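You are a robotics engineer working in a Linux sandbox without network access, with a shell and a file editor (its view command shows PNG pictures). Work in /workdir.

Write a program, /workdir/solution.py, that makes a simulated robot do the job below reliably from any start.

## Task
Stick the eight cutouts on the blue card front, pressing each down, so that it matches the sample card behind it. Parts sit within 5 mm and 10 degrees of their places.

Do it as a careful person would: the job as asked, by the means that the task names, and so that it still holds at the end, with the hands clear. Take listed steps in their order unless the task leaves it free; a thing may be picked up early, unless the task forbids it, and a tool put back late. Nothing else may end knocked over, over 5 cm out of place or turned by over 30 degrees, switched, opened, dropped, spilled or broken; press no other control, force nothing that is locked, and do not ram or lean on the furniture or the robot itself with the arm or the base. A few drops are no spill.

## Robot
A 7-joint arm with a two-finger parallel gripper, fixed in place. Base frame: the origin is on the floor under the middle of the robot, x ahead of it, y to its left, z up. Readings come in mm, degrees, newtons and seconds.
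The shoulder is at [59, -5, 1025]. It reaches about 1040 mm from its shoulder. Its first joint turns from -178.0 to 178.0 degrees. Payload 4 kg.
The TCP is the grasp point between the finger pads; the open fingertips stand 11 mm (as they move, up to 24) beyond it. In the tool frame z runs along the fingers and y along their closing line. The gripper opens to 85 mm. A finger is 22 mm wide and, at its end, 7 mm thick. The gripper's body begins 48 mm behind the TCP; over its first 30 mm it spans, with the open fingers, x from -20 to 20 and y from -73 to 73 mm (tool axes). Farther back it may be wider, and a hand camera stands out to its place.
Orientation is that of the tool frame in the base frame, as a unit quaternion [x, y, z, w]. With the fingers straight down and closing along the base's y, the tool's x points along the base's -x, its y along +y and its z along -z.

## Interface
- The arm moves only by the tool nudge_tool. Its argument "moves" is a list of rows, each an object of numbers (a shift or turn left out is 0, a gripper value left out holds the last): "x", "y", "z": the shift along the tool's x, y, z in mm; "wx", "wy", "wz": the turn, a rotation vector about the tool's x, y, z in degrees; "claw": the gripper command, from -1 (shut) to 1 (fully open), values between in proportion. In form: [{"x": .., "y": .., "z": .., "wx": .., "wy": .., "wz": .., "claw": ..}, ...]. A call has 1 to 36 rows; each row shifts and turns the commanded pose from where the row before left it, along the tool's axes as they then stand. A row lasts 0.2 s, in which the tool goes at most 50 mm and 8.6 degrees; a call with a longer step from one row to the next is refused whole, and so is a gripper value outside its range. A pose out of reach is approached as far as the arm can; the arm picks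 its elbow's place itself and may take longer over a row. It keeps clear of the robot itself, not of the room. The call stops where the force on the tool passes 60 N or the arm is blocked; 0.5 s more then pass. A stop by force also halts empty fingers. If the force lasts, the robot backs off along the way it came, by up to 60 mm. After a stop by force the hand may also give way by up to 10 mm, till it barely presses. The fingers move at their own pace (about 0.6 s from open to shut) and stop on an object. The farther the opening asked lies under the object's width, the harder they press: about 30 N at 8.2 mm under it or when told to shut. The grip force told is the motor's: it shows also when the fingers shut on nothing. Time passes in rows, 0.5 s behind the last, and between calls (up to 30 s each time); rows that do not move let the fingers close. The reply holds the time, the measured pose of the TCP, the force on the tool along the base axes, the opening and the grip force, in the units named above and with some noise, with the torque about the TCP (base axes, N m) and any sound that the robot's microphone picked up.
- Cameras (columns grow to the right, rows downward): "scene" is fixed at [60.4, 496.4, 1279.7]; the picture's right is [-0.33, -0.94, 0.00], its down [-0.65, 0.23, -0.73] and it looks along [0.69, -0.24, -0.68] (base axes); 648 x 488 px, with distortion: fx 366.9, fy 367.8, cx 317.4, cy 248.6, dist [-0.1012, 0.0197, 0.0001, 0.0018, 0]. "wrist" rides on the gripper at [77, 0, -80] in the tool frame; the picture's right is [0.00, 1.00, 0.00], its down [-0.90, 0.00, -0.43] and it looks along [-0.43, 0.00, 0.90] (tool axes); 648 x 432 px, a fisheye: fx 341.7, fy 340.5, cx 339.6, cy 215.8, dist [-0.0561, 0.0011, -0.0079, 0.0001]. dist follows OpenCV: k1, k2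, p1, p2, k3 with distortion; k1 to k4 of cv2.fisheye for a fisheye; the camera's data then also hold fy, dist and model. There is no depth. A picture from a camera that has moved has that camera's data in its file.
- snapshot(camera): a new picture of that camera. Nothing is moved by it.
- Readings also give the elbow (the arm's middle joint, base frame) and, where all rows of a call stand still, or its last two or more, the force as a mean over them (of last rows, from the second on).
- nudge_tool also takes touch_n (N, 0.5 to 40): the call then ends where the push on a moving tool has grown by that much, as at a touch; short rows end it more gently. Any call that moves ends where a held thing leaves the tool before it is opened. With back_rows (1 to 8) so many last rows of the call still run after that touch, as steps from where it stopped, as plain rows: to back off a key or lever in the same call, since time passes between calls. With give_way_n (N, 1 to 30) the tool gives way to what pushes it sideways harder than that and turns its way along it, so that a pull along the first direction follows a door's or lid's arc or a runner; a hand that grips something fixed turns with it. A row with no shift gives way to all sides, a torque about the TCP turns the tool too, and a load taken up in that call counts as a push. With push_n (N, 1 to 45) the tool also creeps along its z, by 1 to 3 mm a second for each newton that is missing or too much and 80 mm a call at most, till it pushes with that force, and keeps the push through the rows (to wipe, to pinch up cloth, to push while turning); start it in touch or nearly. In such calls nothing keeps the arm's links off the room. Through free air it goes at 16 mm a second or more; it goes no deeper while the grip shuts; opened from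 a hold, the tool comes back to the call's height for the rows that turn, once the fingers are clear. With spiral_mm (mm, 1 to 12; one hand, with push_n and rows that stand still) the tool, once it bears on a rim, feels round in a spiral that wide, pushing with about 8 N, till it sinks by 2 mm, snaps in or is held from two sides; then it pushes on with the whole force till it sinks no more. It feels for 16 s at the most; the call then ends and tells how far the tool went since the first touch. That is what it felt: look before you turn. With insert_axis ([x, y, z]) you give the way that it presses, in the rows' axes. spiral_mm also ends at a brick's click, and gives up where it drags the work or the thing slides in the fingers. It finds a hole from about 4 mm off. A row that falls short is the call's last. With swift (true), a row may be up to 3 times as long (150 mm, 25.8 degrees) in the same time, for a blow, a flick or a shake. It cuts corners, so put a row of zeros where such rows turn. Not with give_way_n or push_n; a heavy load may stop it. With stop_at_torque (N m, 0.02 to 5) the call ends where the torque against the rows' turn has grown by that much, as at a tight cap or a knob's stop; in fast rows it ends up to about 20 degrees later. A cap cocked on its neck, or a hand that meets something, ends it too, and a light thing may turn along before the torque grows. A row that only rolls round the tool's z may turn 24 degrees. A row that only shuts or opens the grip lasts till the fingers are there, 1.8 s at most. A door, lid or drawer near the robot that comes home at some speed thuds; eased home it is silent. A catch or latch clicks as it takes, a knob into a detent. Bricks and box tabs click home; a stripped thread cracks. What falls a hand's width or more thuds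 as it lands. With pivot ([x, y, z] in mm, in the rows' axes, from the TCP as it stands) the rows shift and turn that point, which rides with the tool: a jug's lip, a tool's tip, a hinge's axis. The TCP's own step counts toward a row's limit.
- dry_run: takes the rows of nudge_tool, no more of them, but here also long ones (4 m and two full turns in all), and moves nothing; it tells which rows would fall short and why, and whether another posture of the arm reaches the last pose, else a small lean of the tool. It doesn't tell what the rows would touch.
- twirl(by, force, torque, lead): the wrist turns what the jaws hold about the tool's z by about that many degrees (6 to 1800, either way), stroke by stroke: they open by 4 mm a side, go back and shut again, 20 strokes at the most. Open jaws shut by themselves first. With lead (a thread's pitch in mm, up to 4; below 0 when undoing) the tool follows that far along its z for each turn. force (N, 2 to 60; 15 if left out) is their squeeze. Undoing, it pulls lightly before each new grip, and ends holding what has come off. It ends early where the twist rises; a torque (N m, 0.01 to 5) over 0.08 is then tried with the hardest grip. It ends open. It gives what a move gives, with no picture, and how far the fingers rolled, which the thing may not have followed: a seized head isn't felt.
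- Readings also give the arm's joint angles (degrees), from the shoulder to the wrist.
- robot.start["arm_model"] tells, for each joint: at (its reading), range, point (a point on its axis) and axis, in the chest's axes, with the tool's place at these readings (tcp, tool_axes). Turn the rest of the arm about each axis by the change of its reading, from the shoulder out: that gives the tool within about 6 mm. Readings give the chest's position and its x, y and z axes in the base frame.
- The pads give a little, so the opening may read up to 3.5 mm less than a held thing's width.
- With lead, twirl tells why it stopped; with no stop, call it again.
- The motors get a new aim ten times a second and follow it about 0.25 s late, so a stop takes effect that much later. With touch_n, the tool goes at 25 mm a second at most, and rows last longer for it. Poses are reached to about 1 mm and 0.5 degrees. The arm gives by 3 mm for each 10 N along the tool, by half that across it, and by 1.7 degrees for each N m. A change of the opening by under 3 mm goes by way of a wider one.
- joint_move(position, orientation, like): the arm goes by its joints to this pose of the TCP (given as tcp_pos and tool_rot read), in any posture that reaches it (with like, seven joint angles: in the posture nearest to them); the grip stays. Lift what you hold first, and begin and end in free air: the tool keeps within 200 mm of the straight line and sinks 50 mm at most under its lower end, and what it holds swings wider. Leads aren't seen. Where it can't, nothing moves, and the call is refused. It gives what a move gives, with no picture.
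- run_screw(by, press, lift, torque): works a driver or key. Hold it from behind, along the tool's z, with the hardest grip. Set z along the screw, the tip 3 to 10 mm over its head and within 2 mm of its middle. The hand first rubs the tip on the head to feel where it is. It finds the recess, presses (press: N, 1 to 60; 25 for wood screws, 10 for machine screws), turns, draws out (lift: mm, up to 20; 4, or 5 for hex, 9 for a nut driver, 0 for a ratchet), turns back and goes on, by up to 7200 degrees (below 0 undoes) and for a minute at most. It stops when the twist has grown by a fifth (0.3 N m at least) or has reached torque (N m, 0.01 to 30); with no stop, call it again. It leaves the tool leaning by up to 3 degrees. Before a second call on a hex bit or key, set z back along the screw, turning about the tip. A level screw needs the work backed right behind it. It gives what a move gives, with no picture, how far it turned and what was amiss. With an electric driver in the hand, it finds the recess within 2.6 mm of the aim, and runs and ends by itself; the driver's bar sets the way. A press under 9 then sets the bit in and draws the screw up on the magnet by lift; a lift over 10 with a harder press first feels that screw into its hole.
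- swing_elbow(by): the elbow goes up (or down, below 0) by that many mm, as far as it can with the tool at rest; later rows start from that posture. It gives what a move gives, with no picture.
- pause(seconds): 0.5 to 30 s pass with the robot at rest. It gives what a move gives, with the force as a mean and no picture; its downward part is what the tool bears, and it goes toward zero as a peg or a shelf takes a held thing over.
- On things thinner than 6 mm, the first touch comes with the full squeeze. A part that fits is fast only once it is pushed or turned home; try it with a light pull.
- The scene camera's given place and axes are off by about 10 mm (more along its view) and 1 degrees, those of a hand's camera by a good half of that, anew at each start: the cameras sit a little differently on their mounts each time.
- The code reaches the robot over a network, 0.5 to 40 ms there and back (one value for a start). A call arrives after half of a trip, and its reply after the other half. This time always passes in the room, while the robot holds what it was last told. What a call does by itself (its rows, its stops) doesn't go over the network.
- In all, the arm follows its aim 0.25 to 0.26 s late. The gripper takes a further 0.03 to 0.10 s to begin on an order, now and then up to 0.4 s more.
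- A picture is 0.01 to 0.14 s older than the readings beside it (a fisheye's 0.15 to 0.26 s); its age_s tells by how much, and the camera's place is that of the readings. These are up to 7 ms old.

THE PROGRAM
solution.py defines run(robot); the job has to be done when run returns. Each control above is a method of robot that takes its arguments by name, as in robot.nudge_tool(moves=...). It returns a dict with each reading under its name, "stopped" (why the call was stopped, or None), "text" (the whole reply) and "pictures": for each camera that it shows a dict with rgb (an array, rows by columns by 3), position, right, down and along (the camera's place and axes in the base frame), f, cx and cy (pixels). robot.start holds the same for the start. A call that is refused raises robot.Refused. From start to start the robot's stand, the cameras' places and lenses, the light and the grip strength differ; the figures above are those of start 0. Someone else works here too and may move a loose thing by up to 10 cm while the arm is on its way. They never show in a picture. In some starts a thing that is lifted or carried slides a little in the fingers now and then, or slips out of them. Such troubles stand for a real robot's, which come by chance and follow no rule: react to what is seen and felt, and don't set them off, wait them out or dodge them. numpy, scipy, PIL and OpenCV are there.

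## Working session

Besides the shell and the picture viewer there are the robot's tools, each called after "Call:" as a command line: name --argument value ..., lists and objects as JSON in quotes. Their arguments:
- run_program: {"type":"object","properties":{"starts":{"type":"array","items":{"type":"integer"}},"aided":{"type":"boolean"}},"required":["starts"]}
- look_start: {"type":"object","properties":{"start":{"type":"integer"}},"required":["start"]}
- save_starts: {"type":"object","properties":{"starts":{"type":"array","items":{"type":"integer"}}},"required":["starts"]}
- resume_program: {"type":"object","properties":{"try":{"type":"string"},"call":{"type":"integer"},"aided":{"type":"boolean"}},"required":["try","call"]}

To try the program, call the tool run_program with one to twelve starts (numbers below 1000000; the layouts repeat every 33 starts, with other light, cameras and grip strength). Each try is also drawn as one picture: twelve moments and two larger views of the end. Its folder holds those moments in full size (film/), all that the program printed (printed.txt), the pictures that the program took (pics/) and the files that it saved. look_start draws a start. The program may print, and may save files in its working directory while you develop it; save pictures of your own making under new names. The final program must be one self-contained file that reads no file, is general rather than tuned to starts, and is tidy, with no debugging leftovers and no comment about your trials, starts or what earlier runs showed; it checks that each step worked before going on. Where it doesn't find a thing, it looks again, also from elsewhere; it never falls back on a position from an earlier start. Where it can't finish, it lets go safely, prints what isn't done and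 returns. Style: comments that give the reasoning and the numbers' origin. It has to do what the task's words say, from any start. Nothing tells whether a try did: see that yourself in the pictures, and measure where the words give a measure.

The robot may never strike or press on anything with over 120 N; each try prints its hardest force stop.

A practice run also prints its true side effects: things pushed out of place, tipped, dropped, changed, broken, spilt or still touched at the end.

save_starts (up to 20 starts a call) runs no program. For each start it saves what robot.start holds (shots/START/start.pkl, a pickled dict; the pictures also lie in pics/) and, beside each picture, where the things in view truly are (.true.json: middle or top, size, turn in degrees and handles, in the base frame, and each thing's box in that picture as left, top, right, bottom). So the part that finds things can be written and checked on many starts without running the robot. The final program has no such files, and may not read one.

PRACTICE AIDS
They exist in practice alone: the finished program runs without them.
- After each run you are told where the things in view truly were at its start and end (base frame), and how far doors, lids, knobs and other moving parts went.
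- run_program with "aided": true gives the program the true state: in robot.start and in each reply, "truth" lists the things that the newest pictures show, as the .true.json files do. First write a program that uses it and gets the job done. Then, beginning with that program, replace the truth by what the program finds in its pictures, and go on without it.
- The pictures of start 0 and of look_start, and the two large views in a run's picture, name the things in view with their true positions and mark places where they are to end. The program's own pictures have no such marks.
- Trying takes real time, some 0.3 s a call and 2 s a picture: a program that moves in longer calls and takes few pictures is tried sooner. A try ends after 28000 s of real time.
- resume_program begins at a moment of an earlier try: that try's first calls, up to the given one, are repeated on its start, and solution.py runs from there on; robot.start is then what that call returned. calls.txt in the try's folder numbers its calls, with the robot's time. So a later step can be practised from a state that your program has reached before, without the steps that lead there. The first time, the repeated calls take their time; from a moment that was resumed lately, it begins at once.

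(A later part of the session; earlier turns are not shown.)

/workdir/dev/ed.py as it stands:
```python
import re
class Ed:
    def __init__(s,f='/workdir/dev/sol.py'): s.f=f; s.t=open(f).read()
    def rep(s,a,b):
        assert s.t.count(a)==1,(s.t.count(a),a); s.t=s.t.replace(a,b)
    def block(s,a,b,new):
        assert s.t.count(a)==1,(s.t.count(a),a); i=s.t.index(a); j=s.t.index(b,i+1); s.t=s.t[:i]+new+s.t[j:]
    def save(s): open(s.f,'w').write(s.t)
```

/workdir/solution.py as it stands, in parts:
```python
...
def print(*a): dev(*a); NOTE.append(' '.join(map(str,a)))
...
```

```bash
cd /workdir; for r in runs/054*; do echo $r; sed -n '7,$p' $r/dev.txt | sed -E 's/^[0-9]+s call [0-9]+ log [0-9]+ measure/\n/; s/ at \[.*//; s/ F \[.*//; s/ +/ /g' | tr '\n' '|' | sed 's/||/\n/g' | cut -c1-210; echo; done
```

```text
runs/054_start124
| sand bank err [-0.8 0.1 -0. -0. ] tilt 0 true 0| grip [0. 0. 0.] [-45. 0. 0.] gap 6 width 27.9| touch 0 False [-0.3 0.3 -0.3]| held 27.9| in hand tilt 0 [ 0.3 0.5 -0.5 0. ]
 sand bank err [-0.2 0.2 -0.4 0. ] tilt 18 true 19| grip [-66. 0. 0.] [-46. 0. -0.] gap 6 width 28.0| touch 0 False [ 0.2 -0.5 -0.1]| held 27.6| in hand tilt 19 [ 0.4 -0.5 -0.9 0.1]
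 sand bank err [ 0.1 0.8 -0.5 -0.2] tilt 20 true 21| grip [66. 0. 0.] [-44.2 0. -0.4] gap 6 width 24.4| touch 0 False [ 0.3 0.7 -0.7]| held 24.5| in hand tilt 21 [ 0. -1.3 0.4 0.2]
 sand bank err [-0.3 -1.6 -0.8 0.4] tilt 18 true 20| grip [74. -0. 0.] [-43.6 0. 0. ] gap 6 width 24.1| touch 0 False [ 0.2 0.1 -0.5]| held 23.8| in hand tilt 20 [ 0. 1.3 0.2 -0.5]
 sand bank err [ 0. -0.7 -0.2 0.3] tilt 25 true 26| grip [74. -0. 0.] [-44.7 0. 5.5] gap 6 width 24.0| touch 0 False [-0.2 0.1 0.6]|Trying the sand bank again: the fingers did not close on it.
 wave err [-0.5 -0. -0. -0.1] tilt 0 true 0| grip [0. 0. 0.] [-45.1 0. 0. ] gap 6 width 22.3| touch 0 False [-0.2 -0.6 0.1]| held 22.5| in hand tilt 0 [-0.4 0. -0.2 0.1]
 wave err [ 0.2 -0.9 -0.9 -0.3] tilt 22 true 23| grip [66. 0. 0.] [-44.3 0. 1.5] gap 6 width 24.6| touch 0 False [-0.4 0.2 -0.1]| held 23.9| in hand tilt 22 [ 0.3 1.1 0.4 -0.7]
 wave err [-0.1 0.4 -0. -0.3] tilt 21 true 20| grip [-66. 0. 0.] [-46.3 0. -0.6] gap 6 width 24.6| touch 0 False [ 0. -0.2 -0.5]| held 24.6| in hand tilt 18 [ 0.2 -0.7 -0.5 0.3]
 wave err [-0.4 1.6 0.1 -0.5] tilt 27 true 26| grip [66. 0. 0.] [-44.5 0. -6.8] gap 6 width 24.6| touch 0 False [ 0.8 -0.1 -0.5]| held 24.4| in hand tilt 18 [ 0.5 -0.7 -0.2 0.2]
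 wave err [-0.4 -1.7 -0.5 -0.2] tilt 21 true 23| grip [-66. 0. 0.] [-44.2 0. 1.3] gap 6 width 24.6| touch 0 False [-0.2 -0.5 0.1]| held 24.4| in hand tilt 21 [ 0.3 1.5 -0.2 0. ]
 wave err [-0.2 -1.5 -0.5 -0.2] tilt 25 true 27| grip [66. 0. 0.] [-45.2 0. 5. ] gap 6 width 24.6| touch 0 False [-0. -0.2 -0.4]| held 24.2| in hand tilt 21 [-0.2 0.5 -0.1 0.2]
 wave err [-0.8 -1.7 -0.8 -0.1] tilt 29 true 31| grip [-66. 0. 0.] [-45.1 0. 9.2] gap 6 width 24.6| touch 0 False [ 0.1 -0.2 -0.1]| held 23.9| in hand tilt 22 [ 0. 1.3 -0.1 -0.1]
 wave err [-0.2 -1.8 -0.2 -0.1] tilt 27 true 29| grip [-66. 0. 0.] [-45.1 0. 7. ] gap 6 width 24.6| touch 0 False [-1. 0.5 -0. ]| held 24.3| in hand tilt 21 [-0.1 1. 0.1 0.1]
 wave err [ 0.6 0.9 -0.5 -0.4] tilt 19 true 19| grip [-66. 0. 0.] [-43.4 0. -0. ] gap 6 width 24.6| touch 0 False [ 0.4 -0.1 -0.7]| held 24.3| in hand tilt 18 [-0.2 -1. -0.3 -0.2]
 wave err [-0.5 1.7 -0.7 -0.5] tilt 28 true 27| grip [74. -0. 0.] [-44.5 0. -8.3] gap 6 width 23.7| touch 0 False [ 0.4 -0.1 -0.5]| held 23.5| in hand tilt 20 [-0.4 0.2 -0.1 -1.7]|All eight cutouts are pressed 

runs/054_start125
| sand bank err [-0.7 0.5 0.2 0.2] tilt 1 true 0| grip [0. 0. 0.] [-44.8 0. -0. ] gap 6 width 27.9| touch 0 False [-0.2 -0.6 0.5]| held 27.8| in hand tilt 0 [ 0.4 -0.5 -0.3 -0.1]
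 sand bank err [-0.4 -1. 0.8 -0.1] tilt 17 true 19| grip [74. -0. 0.] [-45.1 0. 0. ] gap 6 width 24.1| touch 0 False [ 0.4 -0.2 0.9]| held 23.8| in hand tilt 20 [ 0.5 0.6 -0.5 -0. ]
 sand bank err [-0.9 -0.8 0.9 0.1] tilt 22 true 23| grip [66. 0. 0.] [-44.9 0. 2.2] gap 6 width 24.4| touch 0 False [0.2 0. 0.4]|Trying the sand bank again: the fingers did not close on it.
 sand bank err [-0.1 -0.6 -0.2 -0.1] tilt 19 true 22| grip [74. -0. 0.] [-45.1 0. 0. ] gap 6 width 24.0| touch 0 False [-0. -0.3 0.5]| held 23.4| in hand tilt 22 [-0.6 0.8 0.1 -0.2]
 sand bank err [-0.7 1. 0.4 0.5] tilt 20 true 20| grip [74. -0. 0.] [-45.5 0. -0.1] gap 6 width 24.0| touch 0 False [ 0. -0.1 -0.2]| held 24.0| in hand tilt 21 [ 1.2 -1.3 -1.6 0.2]
 wave err [-0.7 0.7 0.2 0. ] tilt 1 true 0| grip [0. 0. 0.] [-45. 0. 0.] gap 6 width 22.3| touch 0 False [ 0.1 0.1 -0.7]| held 22.8| in hand tilt 2 [ 0.3 -0.2 -0.2 -0. ]
 wave err [-0.2 1.3 -0.3 0.3] tilt 23 true 23| grip [-66. 0. 0.] [-44.7 0. -2.7] gap 6 width 24.6| touch 0 False [-0.7 0.6 -0.2]| held 24.2| in hand tilt 21 [ 0.3 -0.4 0.5 1. ]
 wave err [-0.4 1. -0.2 -0. ] tilt 25 true 26| grip [-66. 0. 0.] [-44. 0. -4.9] gap 6 width 24.6| touch 0 False [-0.3 0. 0.1]| held 24.5| in hand tilt 21 [ 1.4 -0.3 -0.2 1.1]
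 wave err [-0.4 -0.4 -0.6 -0.1] tilt 23 true 23| grip [-66. 0. 0.] [-45.1 0. 2.8] gap 6 width 24.6| touch 0 False [ 0.1 -0.2 -0.9]| held 23.9| in hand tilt 21 [-0.2 1.4 -0.4 -0.1]
 wave err [-0.6 1.4 0.4 0.5] tilt 20 true 21| grip [-66. 0. 0.] [-42.5 0. -0.3] gap 6 width 24.6| touch 0 False [-1.5 -0.3 -0.4]| held 24.1| in hand tilt 23 [ 0. -1.3 -1.1 1. ]
 wave err [-0.3 -1.3 0.2 -0.3] tilt 22 true 22| grip [-66. 0. 0.] [-45.3 0. 1.9] gap 6 width 24.6| touch 0 False [ 0.5 -0.2 -0.1]| held 24.1| in hand tilt 20 [-0. 1.2 -0.8 0.2]
 wave err [-0.9 -1.3 -0.5 0.1] tilt 29 true 29| grip [-66. 0. 0.] [-44.9 0. 9.1] gap 6 width 24.6| touch 0 False [-0.3 0.8 -0. ]| held 24.4| in hand tilt 21 [ 0.7 1.3 -0.6 0.6]
 wave err [ 0.2 0.9 0.3 -0.1] tilt 20 true 21| grip [66. 0. 0.] [-43.1 0. -0. ] gap 6 width 24.6| touch 0 False [ 0.6 -0.8 0.3]| held 24.3| in hand tilt 20 [ 0.9 -1. -0.8 -0.1]
 wave err [ 0. -0.8 0.7 0.1] tilt 21 true 20| grip [74. -0. 0.] [-43.9 0. 1. ] gap 6 width 23.7| touch 0 False [0.5 0.8 0. ]| held 24.0| in hand tilt 22 [ 0.1 3.9 -0.7 -1.4]
 wave err [-0.7 0. 0.2 0. ] tilt 0 true 0| grip [0. 0. 0.] [-47. 0. 0.] gap 6 width 22.3| touch 0 False [1.1 0.3 0.2]| held 22.4| in hand tilt 0 [ 0.8 1.4 -0.7 0.3]|All eight cutouts are pressed down in their p

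runs/054_start126
| sand bank err [ 0.3 0. -0.2 0.1] tilt 0 true 0| grip [0. 0. 0.] [-44.9 0. -0. ] gap 6 width 27.9| touch 0 False [-0.3 0.1 0.6]| held 27.8| in hand tilt 0 [-0. -0.5 0.6 -0.1]
 sand bank err [ 0.7 -1.2 -1. -0. ] tilt 19 true 21| grip [74. -0. 0.] [-46. 0. 0.] gap 6 width 24.0| touch 0 False [0.4 0.2 0. ]| held 24.0| in hand tilt 21 [-0.6 1.4 0.7 -0. ]
 sand bank err [ 0.5 -1.4 -0.1 0.2] tilt 27 true 28| grip [66. 0. 0.] [-44.8 0. 7.2] gap 6 width 24.4| touch 0 False [ 0.4 -0.6 -0.2]| held 24.2| in hand tilt 23 [-0.1 1. 0.2 -0.3]
 sand bank err [ 0.3 0.9 -0.7 -0.1] tilt 17 true 18| grip [66. 0. 0.] [-46.1 0. -0. ] gap 6 width 24.5| touch 0 False [-0. -0.2 -0.4]| held 24.5| in hand tilt 19 [ 0.1 -1.9 0.1 0.3]
 sand bank err [-0.5 1.2 -0.4 0.3] tilt 22 true 23| grip [74. -0. 0.] [-44.7 0. -2.2] gap 6 width 24.0| touch 0 False [-0.5 0.4 -0.7]| held 23.7| in hand tilt 21 [ 0.7 -1.1 -0.3 -0.3]
 wave err [-0.1 0.2 -0.2 0.1] tilt 0 true 0| grip [0. 0. 0.] [-44.9 0. 0. ] gap 6 width 22.3| touch 0 False [-0.4 -0.3 -0.7]| held 22.7| in hand tilt 0 [ 0.2 -0.2 0.2 -1.1]
 wave err [ 0.2 -1.3 -0.3 0.5] tilt 25 true 24| grip [66. 0. 0.] [-45.5 0. 4.6] gap 6 width 24.6| touch 0 False [-0.8 0.7 0.2]| held 24.2| in hand tilt 19 [-0.1 1. -0.3 -0. ]
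 wave err [-0.4 0.8 -0.1 0.5] tilt 20 true 21| grip [66. 0. 0.] [-46.5 0. -0.2] gap 6 width 24.6| touch 0 False [0.3 0.8 0.1]| held 24.2| in hand tilt 19 [ 0.2 -0.3 0.5 -0.1]
 wave err [-0.3 -1.5 -0.7 -0.3] tilt 23 true 23| grip [-66. 0. 0.] [-44.3 0. 2.8] gap 6 width 24.6| touch 0 False [-0.1 -0.4 0.1]| held 24.5| in hand tilt 20 [ 0.4 1.6 -0.2 -0.1]
 wave err [ 0.6 -1.6 -1.1 -0. ] tilt 29 true 30| grip [74. -0. 0.] [-45. 0. 9.3] gap 6 width 23.7| touch 0 False [-0.2 -0.2 -0.7]| held 24.0| in hand tilt 20 [-0.8 2.6 -0.2 -1.8]
 wave err [-0.5 1.3 -0.7 0.5] tilt 18 true 19| grip [74. -0. 0.] [-45.5 0. -0. ] gap 6 width 23.8| touch 0 False [ 0. -0.3 -0.3]| held 24.1| in hand tilt 19 [-0.8 0.8 1.5 -1. ]
 wave err [ 0.1 0.9 -0.7 -0.4] tilt 18 true 19| grip [74. -0. 0.] [-46.4 0. -0. ] gap 6 width 23.8| touch 0 False [ 0.2 -0.9 0.1]| held 24.2| in hand tilt 19 [-0.1 0.9 1.2 -2. ]
 wave err [-0. 1.2 -1.2 0.3] tilt 19 true 20| grip [-66. 0. 0.] [-46.7 0. -0. ] gap 6 width 24.6| touch 0 False [-0.2 -0.1 0. ]| held 23.6| in hand tilt 27 [-0.5 -1.9 1.1 -0. ]
 wave err [-0. 1.5 0. 0.1] tilt 30 true 29| grip [66. 0. 0.] [-44.9 -9. -9.7] gap 6 width 24.6| touch 0 False [-0.1 0.5 0.3]| held 24.5| in hand tilt 18 [-0.2 -1. -0.1 -0.1]
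 wave err [-0.3 -1.1 -0.9 -0.1] tilt 23 true 22| grip [74. -0. 0.] [-44.1 0. 2.5] gap 6 width 23.7| touch 0 False [-0.1 0.3 -0.2]| held 24.3| in hand tilt 22 [-0.5 3.6 0.3 -1.3]|All eight cutouts are pressed do
```

```bash
cd /workdir/dev; python - <<'E'
from ed import Ed
e=Ed()
e.rep('''the outer corner of the lower one, about 10 mm farther out, comes down first.''','''the outer corner of the lower one, 7 mm farther out, comes down first.''')
e.rep('''.6 + 10 * np.sin''','''.6 + 7 * np.sin''')
e.save()
E
awk 'length>100' sol.py; cp sol.py sol_v10.py; cd ..; cp dev/sol.py solution.py; python -m py_compile solution.py; md5sum solution.py
```

```text
33430f69ca0be62c5f9678ebb9cbf438  solution.py
```

Call:
run_program --starts '[7001,7102,7203,7304,7405,7506]'

```text
start 7001: the program ran to its end; ended at 620 s after 363 calls; force stops 0; side effects: none; picture: runs/055_start7001/film.png
truly, at the start (base frame, mm): sand bank cutout middle [396.0, 445.0, 759.0], turned -45.0 degrees; wave cutout middle [700.0, 141.0, 759.0], turned -45.0 degrees; turtle body cutout middle [739.0, 216.0, 759.0], turned -45.0 degrees; seaweed cutout middle [802.0, 152.0, 759.0], turned -45.0 degrees; fish cutout middle [480.0, 467.0, 759.0], turned -45.0 degrees; turtle shell cutout middle [417.0, 530.0, 759.0], turned -45.0 degrees; greeting cutout middle [499.0, 548.0, 759.0], turned -45.0 degrees; seashell cutout middle [809.0, 251.0, 759.0], turned -45.0 degrees
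truly, at the end (base frame, mm): sand bank cutout middle [550.0, 294.0, 754.0], turned -45.0 degrees; wave cutout middle [613.0, 358.0, 754.0], turned -44.0 degrees; turtle body cutout middle [580.0, 330.0, 754.0], turned -33.0 degrees; seaweed cutout middle [534.0, 374.0, 754.0], turned -46.0 degrees; fish cutout middle [626.0, 286.0, 754.0], turned -45.0 degrees; turtle shell cutout middle [577.0, 333.0, 760.0], turned -32.0 degrees; greeting cutout middle [525.0, 317.0, 760.0], turned -45.0 degrees; seashell cutout middle [585.0, 258.0, 760.0], turned -45.0 degrees; blue card front middle [581.0, 326.0, 750.0], turned -45.0 degrees; card project board middle [616.0, 361.0, 748.0], turned -45.0 degrees; sample card middle [690.0, 435.0, 807.0], turned -45.0 degrees
All eight cutouts are pressed down in their places.

start 7102: the program ran to its end; ended at 612 s after 363 calls; force stops 0; side effects: none; picture: runs/055_start7102/film.png
truly, at the start (base frame, mm): sand bank cutout middle [361.0, 410.0, 759.0], turned -45.0 degrees; wave cutout middle [665.0, 106.0, 759.0], turned -45.0 degrees; turtle body cutout middle [703.0, 181.0, 759.0], turned -45.0 degrees; seaweed cutout middle [767.0, 116.0, 759.0], turned -45.0 degrees; fish cutout middle [445.0, 432.0, 759.0], turned -45.0 degrees; turtle shell cutout middle [382.0, 495.0, 759.0], turned -45.0 degrees; greeting cutout middle [463.0, 513.0, 759.0], turned -45.0 degrees; seashell cutout middle [774.0, 215.0, 759.0], turned -45.0 degrees; blue card front middle [544.0, 290.0, 750.0], turned -45.0 degrees; card project board middle [580.0, 325.0, 748.0], turned -45.0 degrees; sample card middle [654.0, 399.0, 807.0], turned -45.0 degrees
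truly, at the end (base frame, mm): sand bank cutout middle [515.0, 258.0, 754.0], turned -45.0 degrees; wave cutout middle [578.0, 323.0, 754.0], turned -45.0 degrees; turtle body cutout middle [545.0, 295.0, 754.0], turned -33.0 degrees; seaweed cutout middle [498.0, 339.0, 754.0], turned -45.0 degrees; fish cutout middle [591.0, 250.0, 754.0], turned -45.0 degrees; turtle shell cutout middle [541.0, 298.0, 760.0], turned -34.0 degrees; greeting cutout middle [490.0, 283.0, 760.0], turned -45.0 degrees; seashell cutout middle [550.0, 222.0, 760.0], turned -45.0 degrees; blue card front middle [546.0, 290.0, 750.0], turned -45.0 degrees; card project board middle [580.0, 326.0, 748.0], turned -45.0 degrees; sample card middle [654.0, 399.0, 807.0], turned -45.0 degrees
All eight cutouts are pressed down in their places.

start 7203: the program ran to its end; ended at 621 s after 363 calls; force stops 0; side effects: none; picture: runs/055_start7203/film.png
truly, at the start (base frame, mm): sand bank cutout middle [361.0, 481.0, 759.0], turned -45.0 degrees; wave cutout middle [665.0, 177.0, 759.0], turned -45.0 degrees; turtle body cutout middle [703.0, 251.0, 759.0], turned -45.0 degrees; seaweed cutout middle [767.0, 187.0, 759.0], turned -45.0 degrees; fish cutout middle [445.0, 502.0, 759.0], turned -45.0 degrees; turtle shell cutout middle [382.0, 566.0, 759.0], turned -45.0 degrees; greeting cutout middle [463.0, 583.0, 759.0], turned -45.0 degrees; seashell cutout middle [774.0, 286.0, 759.0], turned -45.0 degrees; blue card front middle [544.0, 361.0, 750.0], turned -45.0 degrees
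truly, at the end (base frame, mm): sand bank cutout middle [515.0, 331.0, 754.0], turned -45.0 degrees; wave cutout middle [579.0, 394.0, 754.0], turned -44.0 degrees; turtle body cutout middle [544.0, 366.0, 754.0], turned -33.0 degrees; seaweed cutout middle [498.0, 410.0, 754.0], turned -45.0 degrees; fish cutout middle [590.0, 321.0, 754.0], turned -45.0 degrees; turtle shell cutout middle [541.0, 368.0, 760.0], turned -33.0 degrees; greeting cutout middle [489.0, 353.0, 760.0], turned -45.0 degrees; seashell cutout middle [550.0, 292.0, 760.0], turned -44.0 degrees; blue card front middle [546.0, 361.0, 750.0], turned -45.0 degrees; card project board middle [580.0, 396.0, 748.0], turned -45.0 degrees; sample card middle [654.0, 470.0, 807.0], turned -45.0 degrees
All eight cutouts are pressed down in their places.

start 7304: the program ran to its end; ended at 628 s after 364 calls; force stops 0; side effects: none; picture: runs/055_start7304/film.png
truly, at the start (base frame, mm): sand bank cutout middle [290.0, 481.0, 759.0], turned -45.0 degrees; wave cutout middle [594.0, 177.0, 759.0], turned -45.0 degrees; turtle body cutout middle [632.0, 251.0, 759.0], turned -45.0 degrees; seaweed cutout middle [696.0, 187.0, 759.0], turned -45.0 degrees; fish cutout middle [374.0, 502.0, 759.0], turned -45.0 degrees; turtle shell cutout middle [311.0, 566.0, 759.0], turned -45.0 degrees; greeting cutout middle [392.0, 583.0, 759.0], turned -45.0 degrees; seashell cutout middle [703.0, 286.0, 759.0], turned -45.0 degrees; blue card front middle [474.0, 361.0, 750.0], turned -45.0 degrees; card project board middle [509.0, 396.0, 748.0], turned -45.0 degrees; sample card middle [583.0, 470.0, 807.0], turned -45.0 degrees
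truly, at the end (base frame, mm): sand bank cutout middle [444.0, 330.0, 754.0], turned -45.0 degrees; wave cutout middle [507.0, 394.0, 754.0], turned -45.0 degrees; turtle body cutout middle [475.0, 367.0, 754.0], turned -33.0 degrees; seaweed cutout middle [427.0, 410.0, 754.0], turned -45.0 degrees; fish cutout middle [519.0, 322.0, 754.0], turned -44.0 degrees; turtle shell cutout middle [470.0, 369.0, 760.0], turned -33.0 degrees; greeting cutout middle [420.0, 355.0, 760.0], turned -45.0 degrees; seashell cutout middle [479.0, 293.0, 760.0], turned -45.0 degrees; blue card front middle [474.0, 362.0, 750.0], turned -45.0 degrees; card project board middle [510.0, 396.0, 748.0], turned -45.0 degrees; sample card middle [583.0, 470.0, 807.0], turned -45.0 degrees
All eight cutouts are pressed down in their places.

start 7405: the program ran to its end; ended at 617 s after 361 calls; force stops 0; side effects: none; picture: runs/055_start7405/film.png
truly, at the start (base frame, mm): sand bank cutout middle [431.0, 339.0, 759.0], turned -45.0 degrees; wave cutout middle [735.0, 35.0, 759.0], turned -45.0 degrees; turtle body cutout middle [774.0, 110.0, 759.0], turned -45.0 degrees; seaweed cutout middle [838.0, 46.0, 759.0], turned -45.0 degrees; fish cutout middle [516.0, 361.0, 759.0], turned -45.0 degrees; turtle shell cutout middle [453.0, 424.0, 759.0], turned -45.0 degrees; greeting cutout middle [534.0, 442.0, 759.0], turned -45.0 degrees; seashell cutout middle [845.0, 145.0, 759.0], turned -45.0 degrees
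truly, at the end (base frame, mm): sand bank cutout middle [585.0, 189.0, 754.0], turned -45.0 degrees; wave cutout middle [648.0, 252.0, 754.0], turned -45.0 degrees; turtle body cutout middle [616.0, 225.0, 754.0], turned -33.0 degrees; seaweed cutout middle [569.0, 269.0, 754.0], turned -46.0 degrees; fish cutout middle [661.0, 180.0, 754.0], turned -45.0 degrees; turtle shell cutout middle [611.0, 226.0, 760.0], turned -33.0 degrees; greeting cutout middle [559.0, 211.0, 760.0], turned -45.0 degrees; seashell cutout middle [622.0, 151.0, 760.0], turned -45.0 degrees; blue card front middle [617.0, 219.0, 750.0], turned -45.0 degrees; card project board middle [651.0, 255.0, 748.0], turned -45.0 degrees; sample card middle [725.0, 329.0, 807.0], turned -45.0 degrees
All eight cutouts are pressed down in their places.

start 7506: the program ran to its end; ended at 630 s after 363 calls; force stops 0; side effects: none; picture: runs/055_start7506/film.png
truly, at the start (base frame, mm): sand bank cutout middle [396.0, 375.0, 759.0], turned -45.0 degrees; wave cutout middle [700.0, 71.0, 759.0], turned -45.0 degrees; turtle body cutout middle [739.0, 145.0, 759.0], turned -45.0 degrees; seaweed cutout middle [802.0, 81.0, 759.0], turned -45.0 degrees; fish cutout middle [480.0, 396.0, 759.0], turned -45.0 degrees; turtle shell cutout middle [417.0, 460.0, 759.0], turned -45.0 degrees; greeting cutout middle [499.0, 477.0, 759.0], turned -45.0 degrees; seashell cutout middle [809.0, 180.0, 759.0], turned -45.0 degrees; blue card front middle [580.0, 255.0, 750.0], turned -45.0 degrees; card project board middle [615.0, 290.0, 748.0], turned -45.0 degrees; sample card middle [689.0, 364.0, 807.0], turned -45.0 degrees
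truly, at the end (base frame, mm): sand bank cutout middle [550.0, 224.0, 754.0], turned -45.0 degrees; wave cutout middle [613.0, 288.0, 754.0], turned -45.0 degrees; turtle body cutout middle [580.0, 259.0, 754.0], turned -33.0 degrees; seaweed cutout middle [533.0, 305.0, 754.0], turned -46.0 degrees; fish cutout middle [625.0, 216.0, 754.0], turned -45.0 degrees; turtle shell cutout middle [577.0, 262.0, 760.0], turned -33.0 degrees; greeting cutout middle [525.0, 248.0, 760.0], turned -45.0 degrees; seashell cutout middle [585.0, 186.0, 760.0], turned -47.0 degrees; blue card front middle [581.0, 255.0, 750.0], turned -45.0 degrees; card project board middle [616.0, 290.0, 748.0], turned -45.0 degrees; sample card middle [690.0, 364.0, 807.0], turned -45.0 degrees
All eight cutouts are pressed down in their places.
```

Call:
run_program --starts '[8008,8110,8213,8316,8420,8525]'

```text
start 8008: the program ran to its end; ended at 617 s after 363 calls; force stops 0; side effects: none; picture: runs/056_start8008/film.png
truly, at the start (base frame, mm): sand bank cutout middle [396.0, 445.0, 759.0], turned -45.0 degrees; wave cutout middle [700.0, 141.0, 759.0], turned -45.0 degrees; turtle body cutout middle [739.0, 216.0, 759.0], turned -45.0 degrees; seaweed cutout middle [802.0, 152.0, 759.0], turned -45.0 degrees; fish cutout middle [480.0, 467.0, 759.0], turned -45.0 degrees; turtle shell cutout middle [417.0, 530.0, 759.0], turned -45.0 degrees; greeting cutout middle [499.0, 548.0, 759.0], turned -45.0 degrees; seashell cutout middle [809.0, 251.0, 759.0], turned -45.0 degrees; blue card front middle [580.0, 325.0, 750.0], turned -45.0 degrees
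truly, at the end (base frame, mm): sand bank cutout middle [551.0, 293.0, 754.0], turned -45.0 degrees; wave cutout middle [615.0, 357.0, 754.0], turned -45.0 degrees; turtle body cutout middle [580.0, 330.0, 754.0], turned -33.0 degrees; seaweed cutout middle [535.0, 375.0, 754.0], turned -47.0 degrees; fish cutout middle [627.0, 286.0, 754.0], turned -45.0 degrees; turtle shell cutout middle [578.0, 332.0, 760.0], turned -32.0 degrees; greeting cutout middle [526.0, 317.0, 760.0], turned -45.0 degrees; seashell cutout middle [585.0, 257.0, 760.0], turned -45.0 degrees; blue card front middle [581.0, 326.0, 750.0], turned -45.0 degrees; card project board middle [616.0, 361.0, 748.0], turned -45.0 degrees; sample card middle [690.0, 435.0, 807.0], turned -45.0 degrees
All eight cutouts are pressed down in their places.

start 8110: the program ran to its end; ended at 661 s after 385 calls; force stops 0; side effects: none; picture: runs/056_start8110/film.png
truly, at the start (base frame, mm): sand bank cutout middle [361.0, 339.0, 759.0], turned -45.0 degrees; wave cutout middle [665.0, 35.0, 759.0], turned -45.0 degrees; turtle body cutout middle [703.0, 110.0, 759.0], turned -45.0 degrees; seaweed cutout middle [767.0, 46.0, 759.0], turned -45.0 degrees; fish cutout middle [445.0, 361.0, 759.0], turned -45.0 degrees; turtle shell cutout middle [382.0, 424.0, 759.0], turned -45.0 degrees; greeting cutout middle [463.0, 442.0, 759.0], turned -45.0 degrees; seashell cutout middle [774.0, 145.0, 759.0], turned -45.0 degrees; blue card front middle [544.0, 219.0, 750.0], turned -45.0 degrees; card project board middle [580.0, 255.0, 748.0], turned -45.0 degrees
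truly, at the end (base frame, mm): sand bank cutout middle [516.0, 188.0, 754.0], turned -45.0 degrees; wave cutout middle [579.0, 252.0, 754.0], turned -45.0 degrees; turtle body cutout middle [544.0, 224.0, 754.0], turned -33.0 degrees; seaweed cutout middle [498.0, 269.0, 754.0], turned -45.0 degrees; fish cutout middle [591.0, 181.0, 754.0], turned -45.0 degrees; turtle shell cutout middle [541.0, 227.0, 760.0], turned -33.0 degrees; greeting cutout middle [492.0, 212.0, 760.0], turned -44.0 degrees; seashell cutout middle [550.0, 151.0, 760.0], turned -45.0 degrees; blue card front middle [546.0, 219.0, 750.0], turned -45.0 degrees; card project board middle [580.0, 255.0, 748.0], turned -45.0 degrees; sample card middle [654.0, 329.0, 807.0], turned -45.0 degrees
Trying the seaweed again: it slipped out of the fingers.
All eight cutouts are pressed down in their places.

start 8213: the program ran to its end; ended at 627 s after 363 calls; force stops 0; side effects: none; picture: runs/056_start8213/film.png
truly, at the start (base frame, mm): sand bank cutout middle [361.0, 339.0, 759.0], turned -45.0 degrees; wave cutout middle [665.0, 35.0, 759.0], turned -45.0 degrees; turtle body cutout middle [703.0, 110.0, 759.0], turned -45.0 degrees; seaweed cutout middle [767.0, 46.0, 759.0], turned -45.0 degrees; fish cutout middle [445.0, 361.0, 759.0], turned -45.0 degrees; turtle shell cutout middle [382.0, 424.0, 759.0], turned -45.0 degrees; greeting cutout middle [463.0, 442.0, 759.0], turned -45.0 degrees; seashell cutout middle [774.0, 145.0, 759.0], turned -45.0 degrees; blue card front middle [544.0, 219.0, 750.0], turned -45.0 degrees; card project board middle [580.0, 255.0, 748.0], turned -45.0 degrees; sample card middle [654.0, 328.0, 807.0], turned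 -45.0 degrees
truly, at the end (base frame, mm): sand bank cutout middle [514.0, 189.0, 754.0], turned -45.0 degrees; wave cutout middle [577.0, 253.0, 754.0], turned -45.0 degrees; turtle body cutout middle [545.0, 224.0, 754.0], turned -33.0 degrees; seaweed cutout middle [497.0, 269.0, 754.0], turned -45.0 degrees; fish cutout middle [590.0, 180.0, 754.0], turned -45.0 degrees; turtle shell cutout middle [541.0, 227.0, 760.0], turned -33.0 degrees; greeting cutout middle [490.0, 210.0, 760.0], turned -45.0 degrees; seashell cutout middle [551.0, 151.0, 760.0], turned -45.0 degrees; blue card front middle [546.0, 219.0, 750.0], turned -45.0 degrees; card project board middle [580.0, 255.0, 748.0], turned -45.0 degrees; sample card middle [654.0, 329.0, 807.0], turned -45.0 degrees
All eight cutouts are pressed down in their places.

start 8316: the program ran to its end; ended at 659 s after 387 calls; force stops 0; side effects: none; picture: runs/056_start8316/film.png
truly, at the start (base frame, mm): sand bank cutout middle [361.0, 481.0, 759.0], turned -45.0 degrees; wave cutout middle [665.0, 177.0, 759.0], turned -45.0 degrees; turtle body cutout middle [703.0, 251.0, 759.0], turned -45.0 degrees; seaweed cutout middle [767.0, 187.0, 759.0], turned -45.0 degrees; fish cutout middle [445.0, 502.0, 759.0], turned -45.0 degrees; turtle shell cutout middle [382.0, 566.0, 759.0], turned -45.0 degrees; greeting cutout middle [463.0, 583.0, 759.0], turned -45.0 degrees; seashell cutout middle [774.0, 286.0, 759.0], turned -45.0 degrees; blue card front middle [544.0, 361.0, 750.0], turned -45.0 degrees; card project board middle [580.0, 396.0, 748.0], turned -45.0 degrees
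truly, at the end (base frame, mm): sand bank cutout middle [515.0, 330.0, 754.0], turned -45.0 degrees; wave cutout middle [578.0, 394.0, 754.0], turned -45.0 degrees; turtle body cutout middle [544.0, 366.0, 754.0], turned -33.0 degrees; seaweed cutout middle [499.0, 410.0, 754.0], turned -46.0 degrees; fish cutout middle [591.0, 321.0, 754.0], turned -45.0 degrees; turtle shell cutout middle [542.0, 369.0, 760.0], turned -33.0 degrees; greeting cutout middle [491.0, 353.0, 760.0], turned -45.0 degrees; seashell cutout middle [550.0, 292.0, 760.0], turned -45.0 degrees; blue card front middle [545.0, 361.0, 750.0], turned -45.0 degrees; card project board middle [580.0, 396.0, 748.0], turned -45.0 degrees; sample card middle [654.0, 470.0, 807.0], turned -45.0 degrees
All eight cutouts are pressed down in their places.

start 8420: the program ran to its end; ended at 625 s after 363 calls; force stops 0; side effects: none; picture: runs/056_start8420/film.png
truly, at the start (base frame, mm): sand bank cutout middle [396.0, 445.0, 759.0], turned -45.0 degrees; wave cutout middle [700.0, 141.0, 759.0], turned -45.0 degrees; turtle body cutout middle [739.0, 216.0, 759.0], turned -45.0 degrees; seaweed cutout middle [802.0, 152.0, 759.0], turned -45.0 degrees; fish cutout middle [480.0, 467.0, 759.0], turned -45.0 degrees; turtle shell cutout middle [417.0, 530.0, 759.0], turned -45.0 degrees; greeting cutout middle [499.0, 548.0, 759.0], turned -45.0 degrees; seashell cutout middle [809.0, 251.0, 759.0], turned -45.0 degrees; blue card front middle [580.0, 325.0, 750.0], turned -45.0 degrees; card project board middle [615.0, 361.0, 748.0], turned -45.0 degrees
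truly, at the end (base frame, mm): sand bank cutout middle [549.0, 295.0, 754.0], turned -45.0 degrees; wave cutout middle [612.0, 360.0, 754.0], turned -45.0 degrees; turtle body cutout middle [581.0, 331.0, 754.0], turned -33.0 degrees; seaweed cutout middle [534.0, 376.0, 754.0], turned -46.0 degrees; fish cutout middle [625.0, 287.0, 754.0], turned -45.0 degrees; turtle shell cutout middle [575.0, 333.0, 760.0], turned -33.0 degrees; greeting cutout middle [525.0, 316.0, 760.0], turned -45.0 degrees; seashell cutout middle [586.0, 258.0, 760.0], turned -45.0 degrees; blue card front middle [581.0, 326.0, 750.0], turned -45.0 degrees; card project board middle [616.0, 361.0, 748.0], turned -45.0 degrees; sample card middle [690.0, 435.0, 807.0], turned -45.0 degrees
All eight cutouts are pressed down in their places.

start 8525: the program ran to its end; ended at 703 s after 405 calls; force stops 0; side effects: none; picture: runs/056_start8525/film.png
truly, at the start (base frame, mm): sand bank cutout middle [290.0, 481.0, 759.0], turned -45.0 degrees; wave cutout middle [594.0, 177.0, 759.0], turned -45.0 degrees; turtle body cutout middle [632.0, 251.0, 759.0], turned -45.0 degrees; seaweed cutout middle [696.0, 187.0, 759.0], turned -45.0 degrees; fish cutout middle [374.0, 502.0, 759.0], turned -45.0 degrees; turtle shell cutout middle [311.0, 566.0, 759.0], turned -45.0 degrees; greeting cutout middle [392.0, 583.0, 759.0], turned -45.0 degrees; seashell cutout middle [703.0, 286.0, 759.0], turned -45.0 degrees; blue card front middle [474.0, 361.0, 750.0], turned -45.0 degrees
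truly, at the end (base frame, mm): sand bank cutout middle [444.0, 329.0, 754.0], turned -45.0 degrees; wave cutout middle [507.0, 394.0, 754.0], turned -45.0 degrees; turtle body cutout middle [474.0, 366.0, 754.0], turned -33.0 degrees; seaweed cutout middle [427.0, 411.0, 754.0], turned -45.0 degrees; fish cutout middle [520.0, 322.0, 754.0], turned -45.0 degrees; turtle shell cutout middle [470.0, 368.0, 760.0], turned -33.0 degrees; greeting cutout middle [417.0, 353.0, 760.0], turned -45.0 degrees; seashell cutout middle [480.0, 293.0, 760.0], turned -45.0 degrees; blue card front middle [475.0, 361.0, 750.0], turned -45.0 degrees; card project board middle [510.0, 396.0, 748.0], turned -45.0 degrees; sample card middle [583.0, 470.0, 807.0], turned -45.0 degrees
Trying the wave again: it slipped out of the fingers.
Trying the seashell again: it slipped out of the fingers.
All eight cutouts are pressed down in their places.
```

View /workdir/runs/055_start7304/film.png

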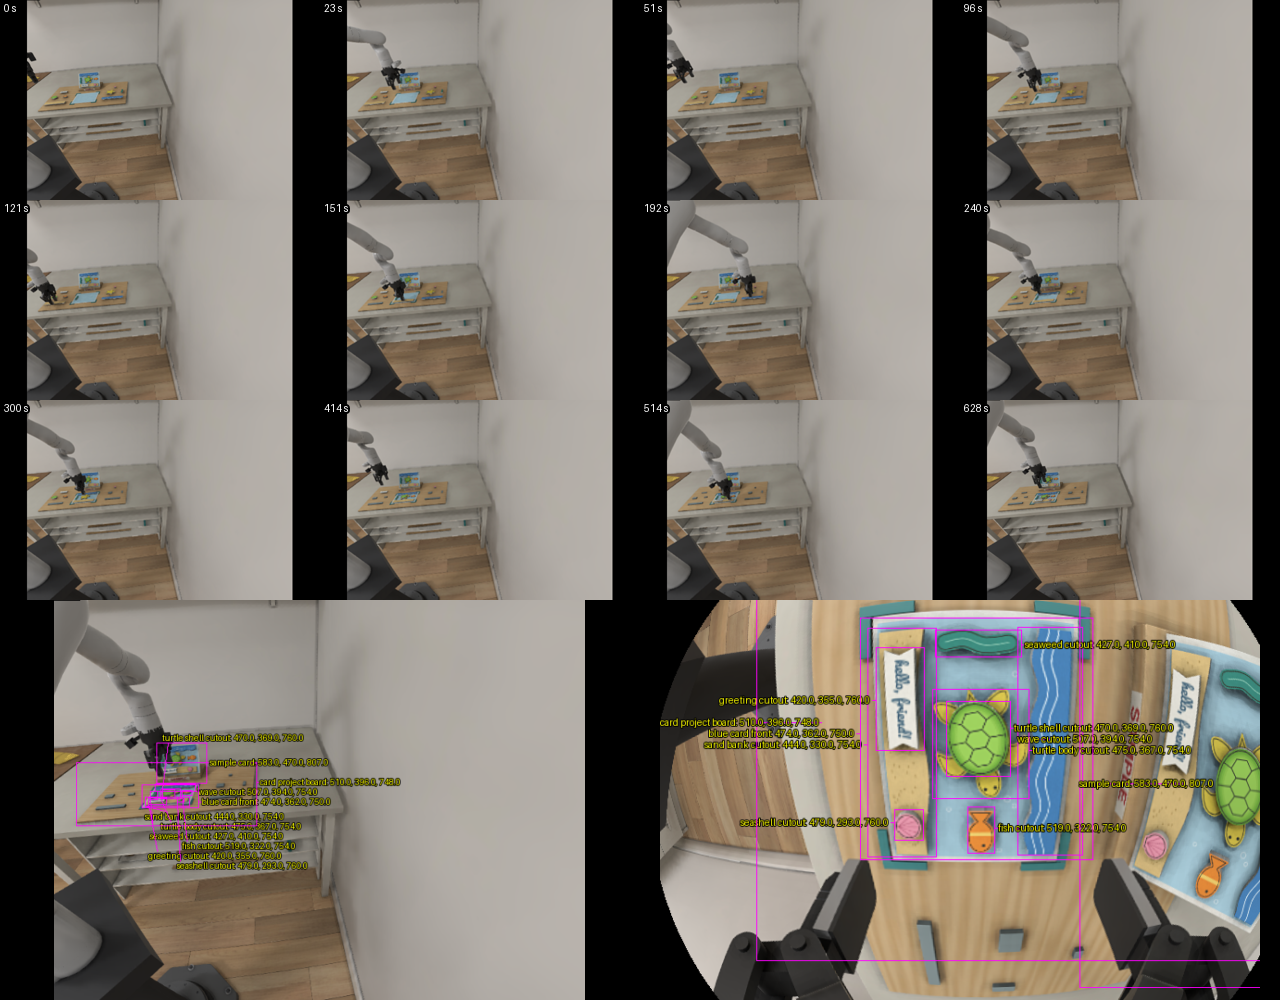

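```bash
cd /workdir; python - <<'E'
import numpy as np,glob,cv2
T=np.array([(0,-44,0),(0,46,0),(-3.5,2.6,12),(-68,.4,0),(59.4,3.7,0),(-8.2,1.8,12),(-34.2,-46.2,0),(52,-45.5,0)])
D={7001:"550 294 45 613 358 44 580 330 33 534 374 46 626 286 45 577 333 32 525 317 45 585 258 45 581 326 45",
7102:"515 258 45 578 323 45 545 295 33 498 339 45 591 250 45 541 298 34 490 283 45 550 222 45 546 290 45",
7203:"515 331 45 579 394 44 544 366 33 498 410 45 590 321 45 541 368 33 489 353 45 550 292 44 546 361 45",
7304:"444 330 45 507 394 45 475 367 33 427 410 45 519 322 44 470 369 33 420 355 45 479 293 45 474 362 45",
7405:"585 189 45 648 252 45 616 225 33 569 269 46 661 180 45 611 226 33 559 211 45 622 151 45 617 219 45",
7506:"550 224 45 613 288 45 580 259 33 533 305 46 625 216 45 577 262 33 525 248 45 585 186 47 581 255 45",
8008:"551 293 45 615 357 45 580 330 33 535 375 47 627 286 45 578 332 32 526 317 45 585 257 45 581 326 45",
8110:"516 188 45 579 252 45 544 224 33 498 269 45 591 181 45 541 227 33 492 212 44 550 151 45 546 219 45",
8213:"514 189 45 577 253 45 545 224 33 497 269 45 590 180 45 541 227 33 490 210 45 551 151 45 546 219 45",
8316:"515 330 45 578 394 45 544 366 33 499 410 46 591 321 45 542 369 33 491 353 45 550 292 45 545 361 45",
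8420:"549 295 45 612 360 45 581 331 33 534 376 46 625 287 45 575 333 33 525 316 45 586 258 45 581 326 45",
8525:"444 329 45 507 394 45 474 366 33 427 411 45 520 322 45 470 368 33 417 353 45 480 293 45 475 361 45"}
R=np.array([[1,-1],[1,1]])/2**.5; ims=[]
for s,d in D.items():
    a=np.array(d.split(),float).reshape(9,3); uv=(a[:8,:2]-a[8,:2])@R.T
    print(s,'max mm %.1f'%np.linalg.norm(uv-T[:,:2],axis=1).max(),'max deg',abs(a[8,2]-a[:8,2]-T[:,2]).max())
    im=cv2.imread(sorted(glob.glob(f'runs/05[56]_start{s}/pics/*wrist.png'))[-1])[:300,190:640]
    ims.append(cv2.putText(np.ascontiguousarray(np.rot90(im)),str(s),(5,20),0,.6,(0,0,255),2))
cv2.imwrite('dev/v.png',np.vstack([np.hstack(ims[i:i+6]) for i in (0,6)]))
E
md5sum solution.py runs/05[56]*/solution.py | cut -c1-32 | uniq -c
```

```text
7001 max mm 1.1 max deg 1.0
7102 max mm 1.7 max deg 1.0
7203 max mm 1.5 max deg 1.0
7304 max mm 3.2 max deg 1.0
7405 max mm 1.7 max deg 1.0
7506 max mm 1.7 max deg 2.0
8008 max mm 2.2 max deg 2.0
8110 max mm 3.2 max deg 1.0
8213 max mm 2.1 max deg 0.0
8316 max mm 2.9 max deg 1.0
8420 max mm 2.1 max deg 1.0
8525 max mm 1.6 max deg 0.0
     13 33430f69ca0be62c5f9678ebb9cbf438
```

View /workdir/dev/v.png

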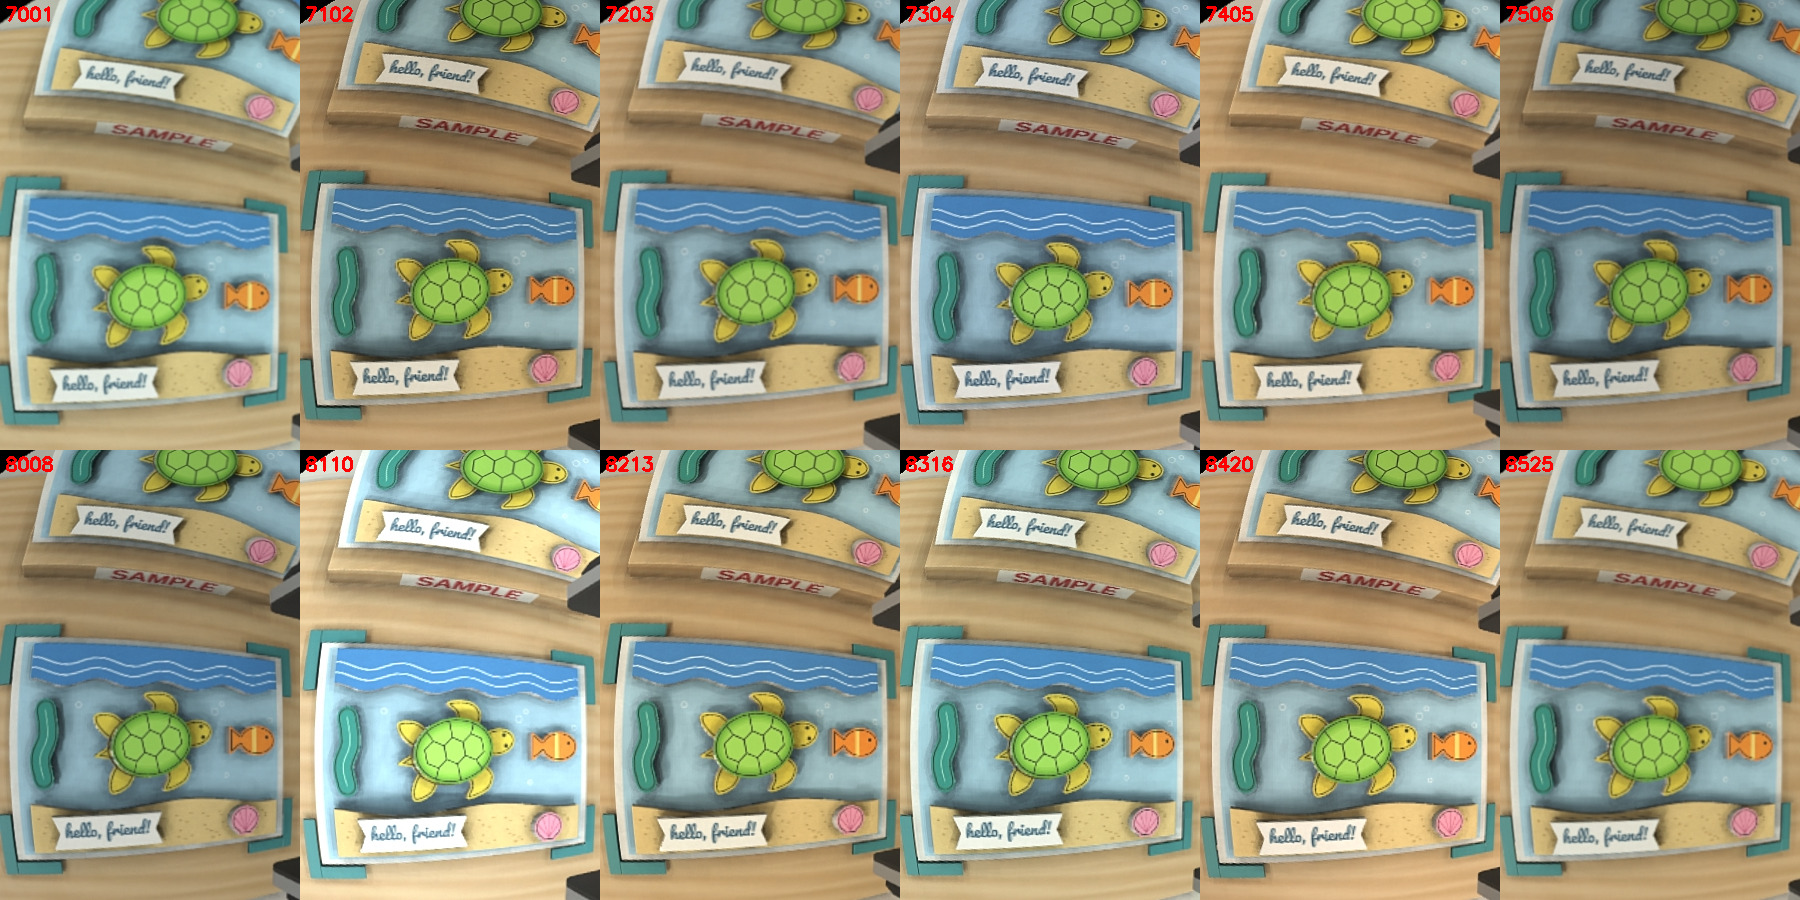

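```bash
cd /workdir; md5sum solution.py dev/sol.py; wc -l solution.py; grep -nE "open\(|imwrite|\.save\(|pickle|truth|np\.load" solution.py; ls; ls -dt */* | head -30
```

```text
33430f69ca0be62c5f9678ebb9cbf438  solution.py
33430f69ca0be62c5f9678ebb9cbf438  dev/sol.py
1191 solution.py
__pycache__
dev
pics
runs
shots
solution.py
start0
tab.py
dev/v.png
runs/056_start8316
runs/056_start8525
runs/056_start8110
runs/056_start8008
runs/056_start8420
runs/056_start8213
runs/055_start7102
runs/055_start7304
runs/055_start7001
runs/055_start7506
runs/055_start7203
runs/055_start7405
__pycache__/solution.cpython-313.pyc
dev/sol_v10.py
dev/sol.py
runs/054_start126
runs/054_start124
runs/054_start125
dev/lean2.py
dev/leans.py
runs/053_start122
runs/053_start123
runs/053_start121
runs/053_start120
dev/lean.py
dev/sol_v9.py
dev/b.txt
dev/a.txt
dev/e15.py
```

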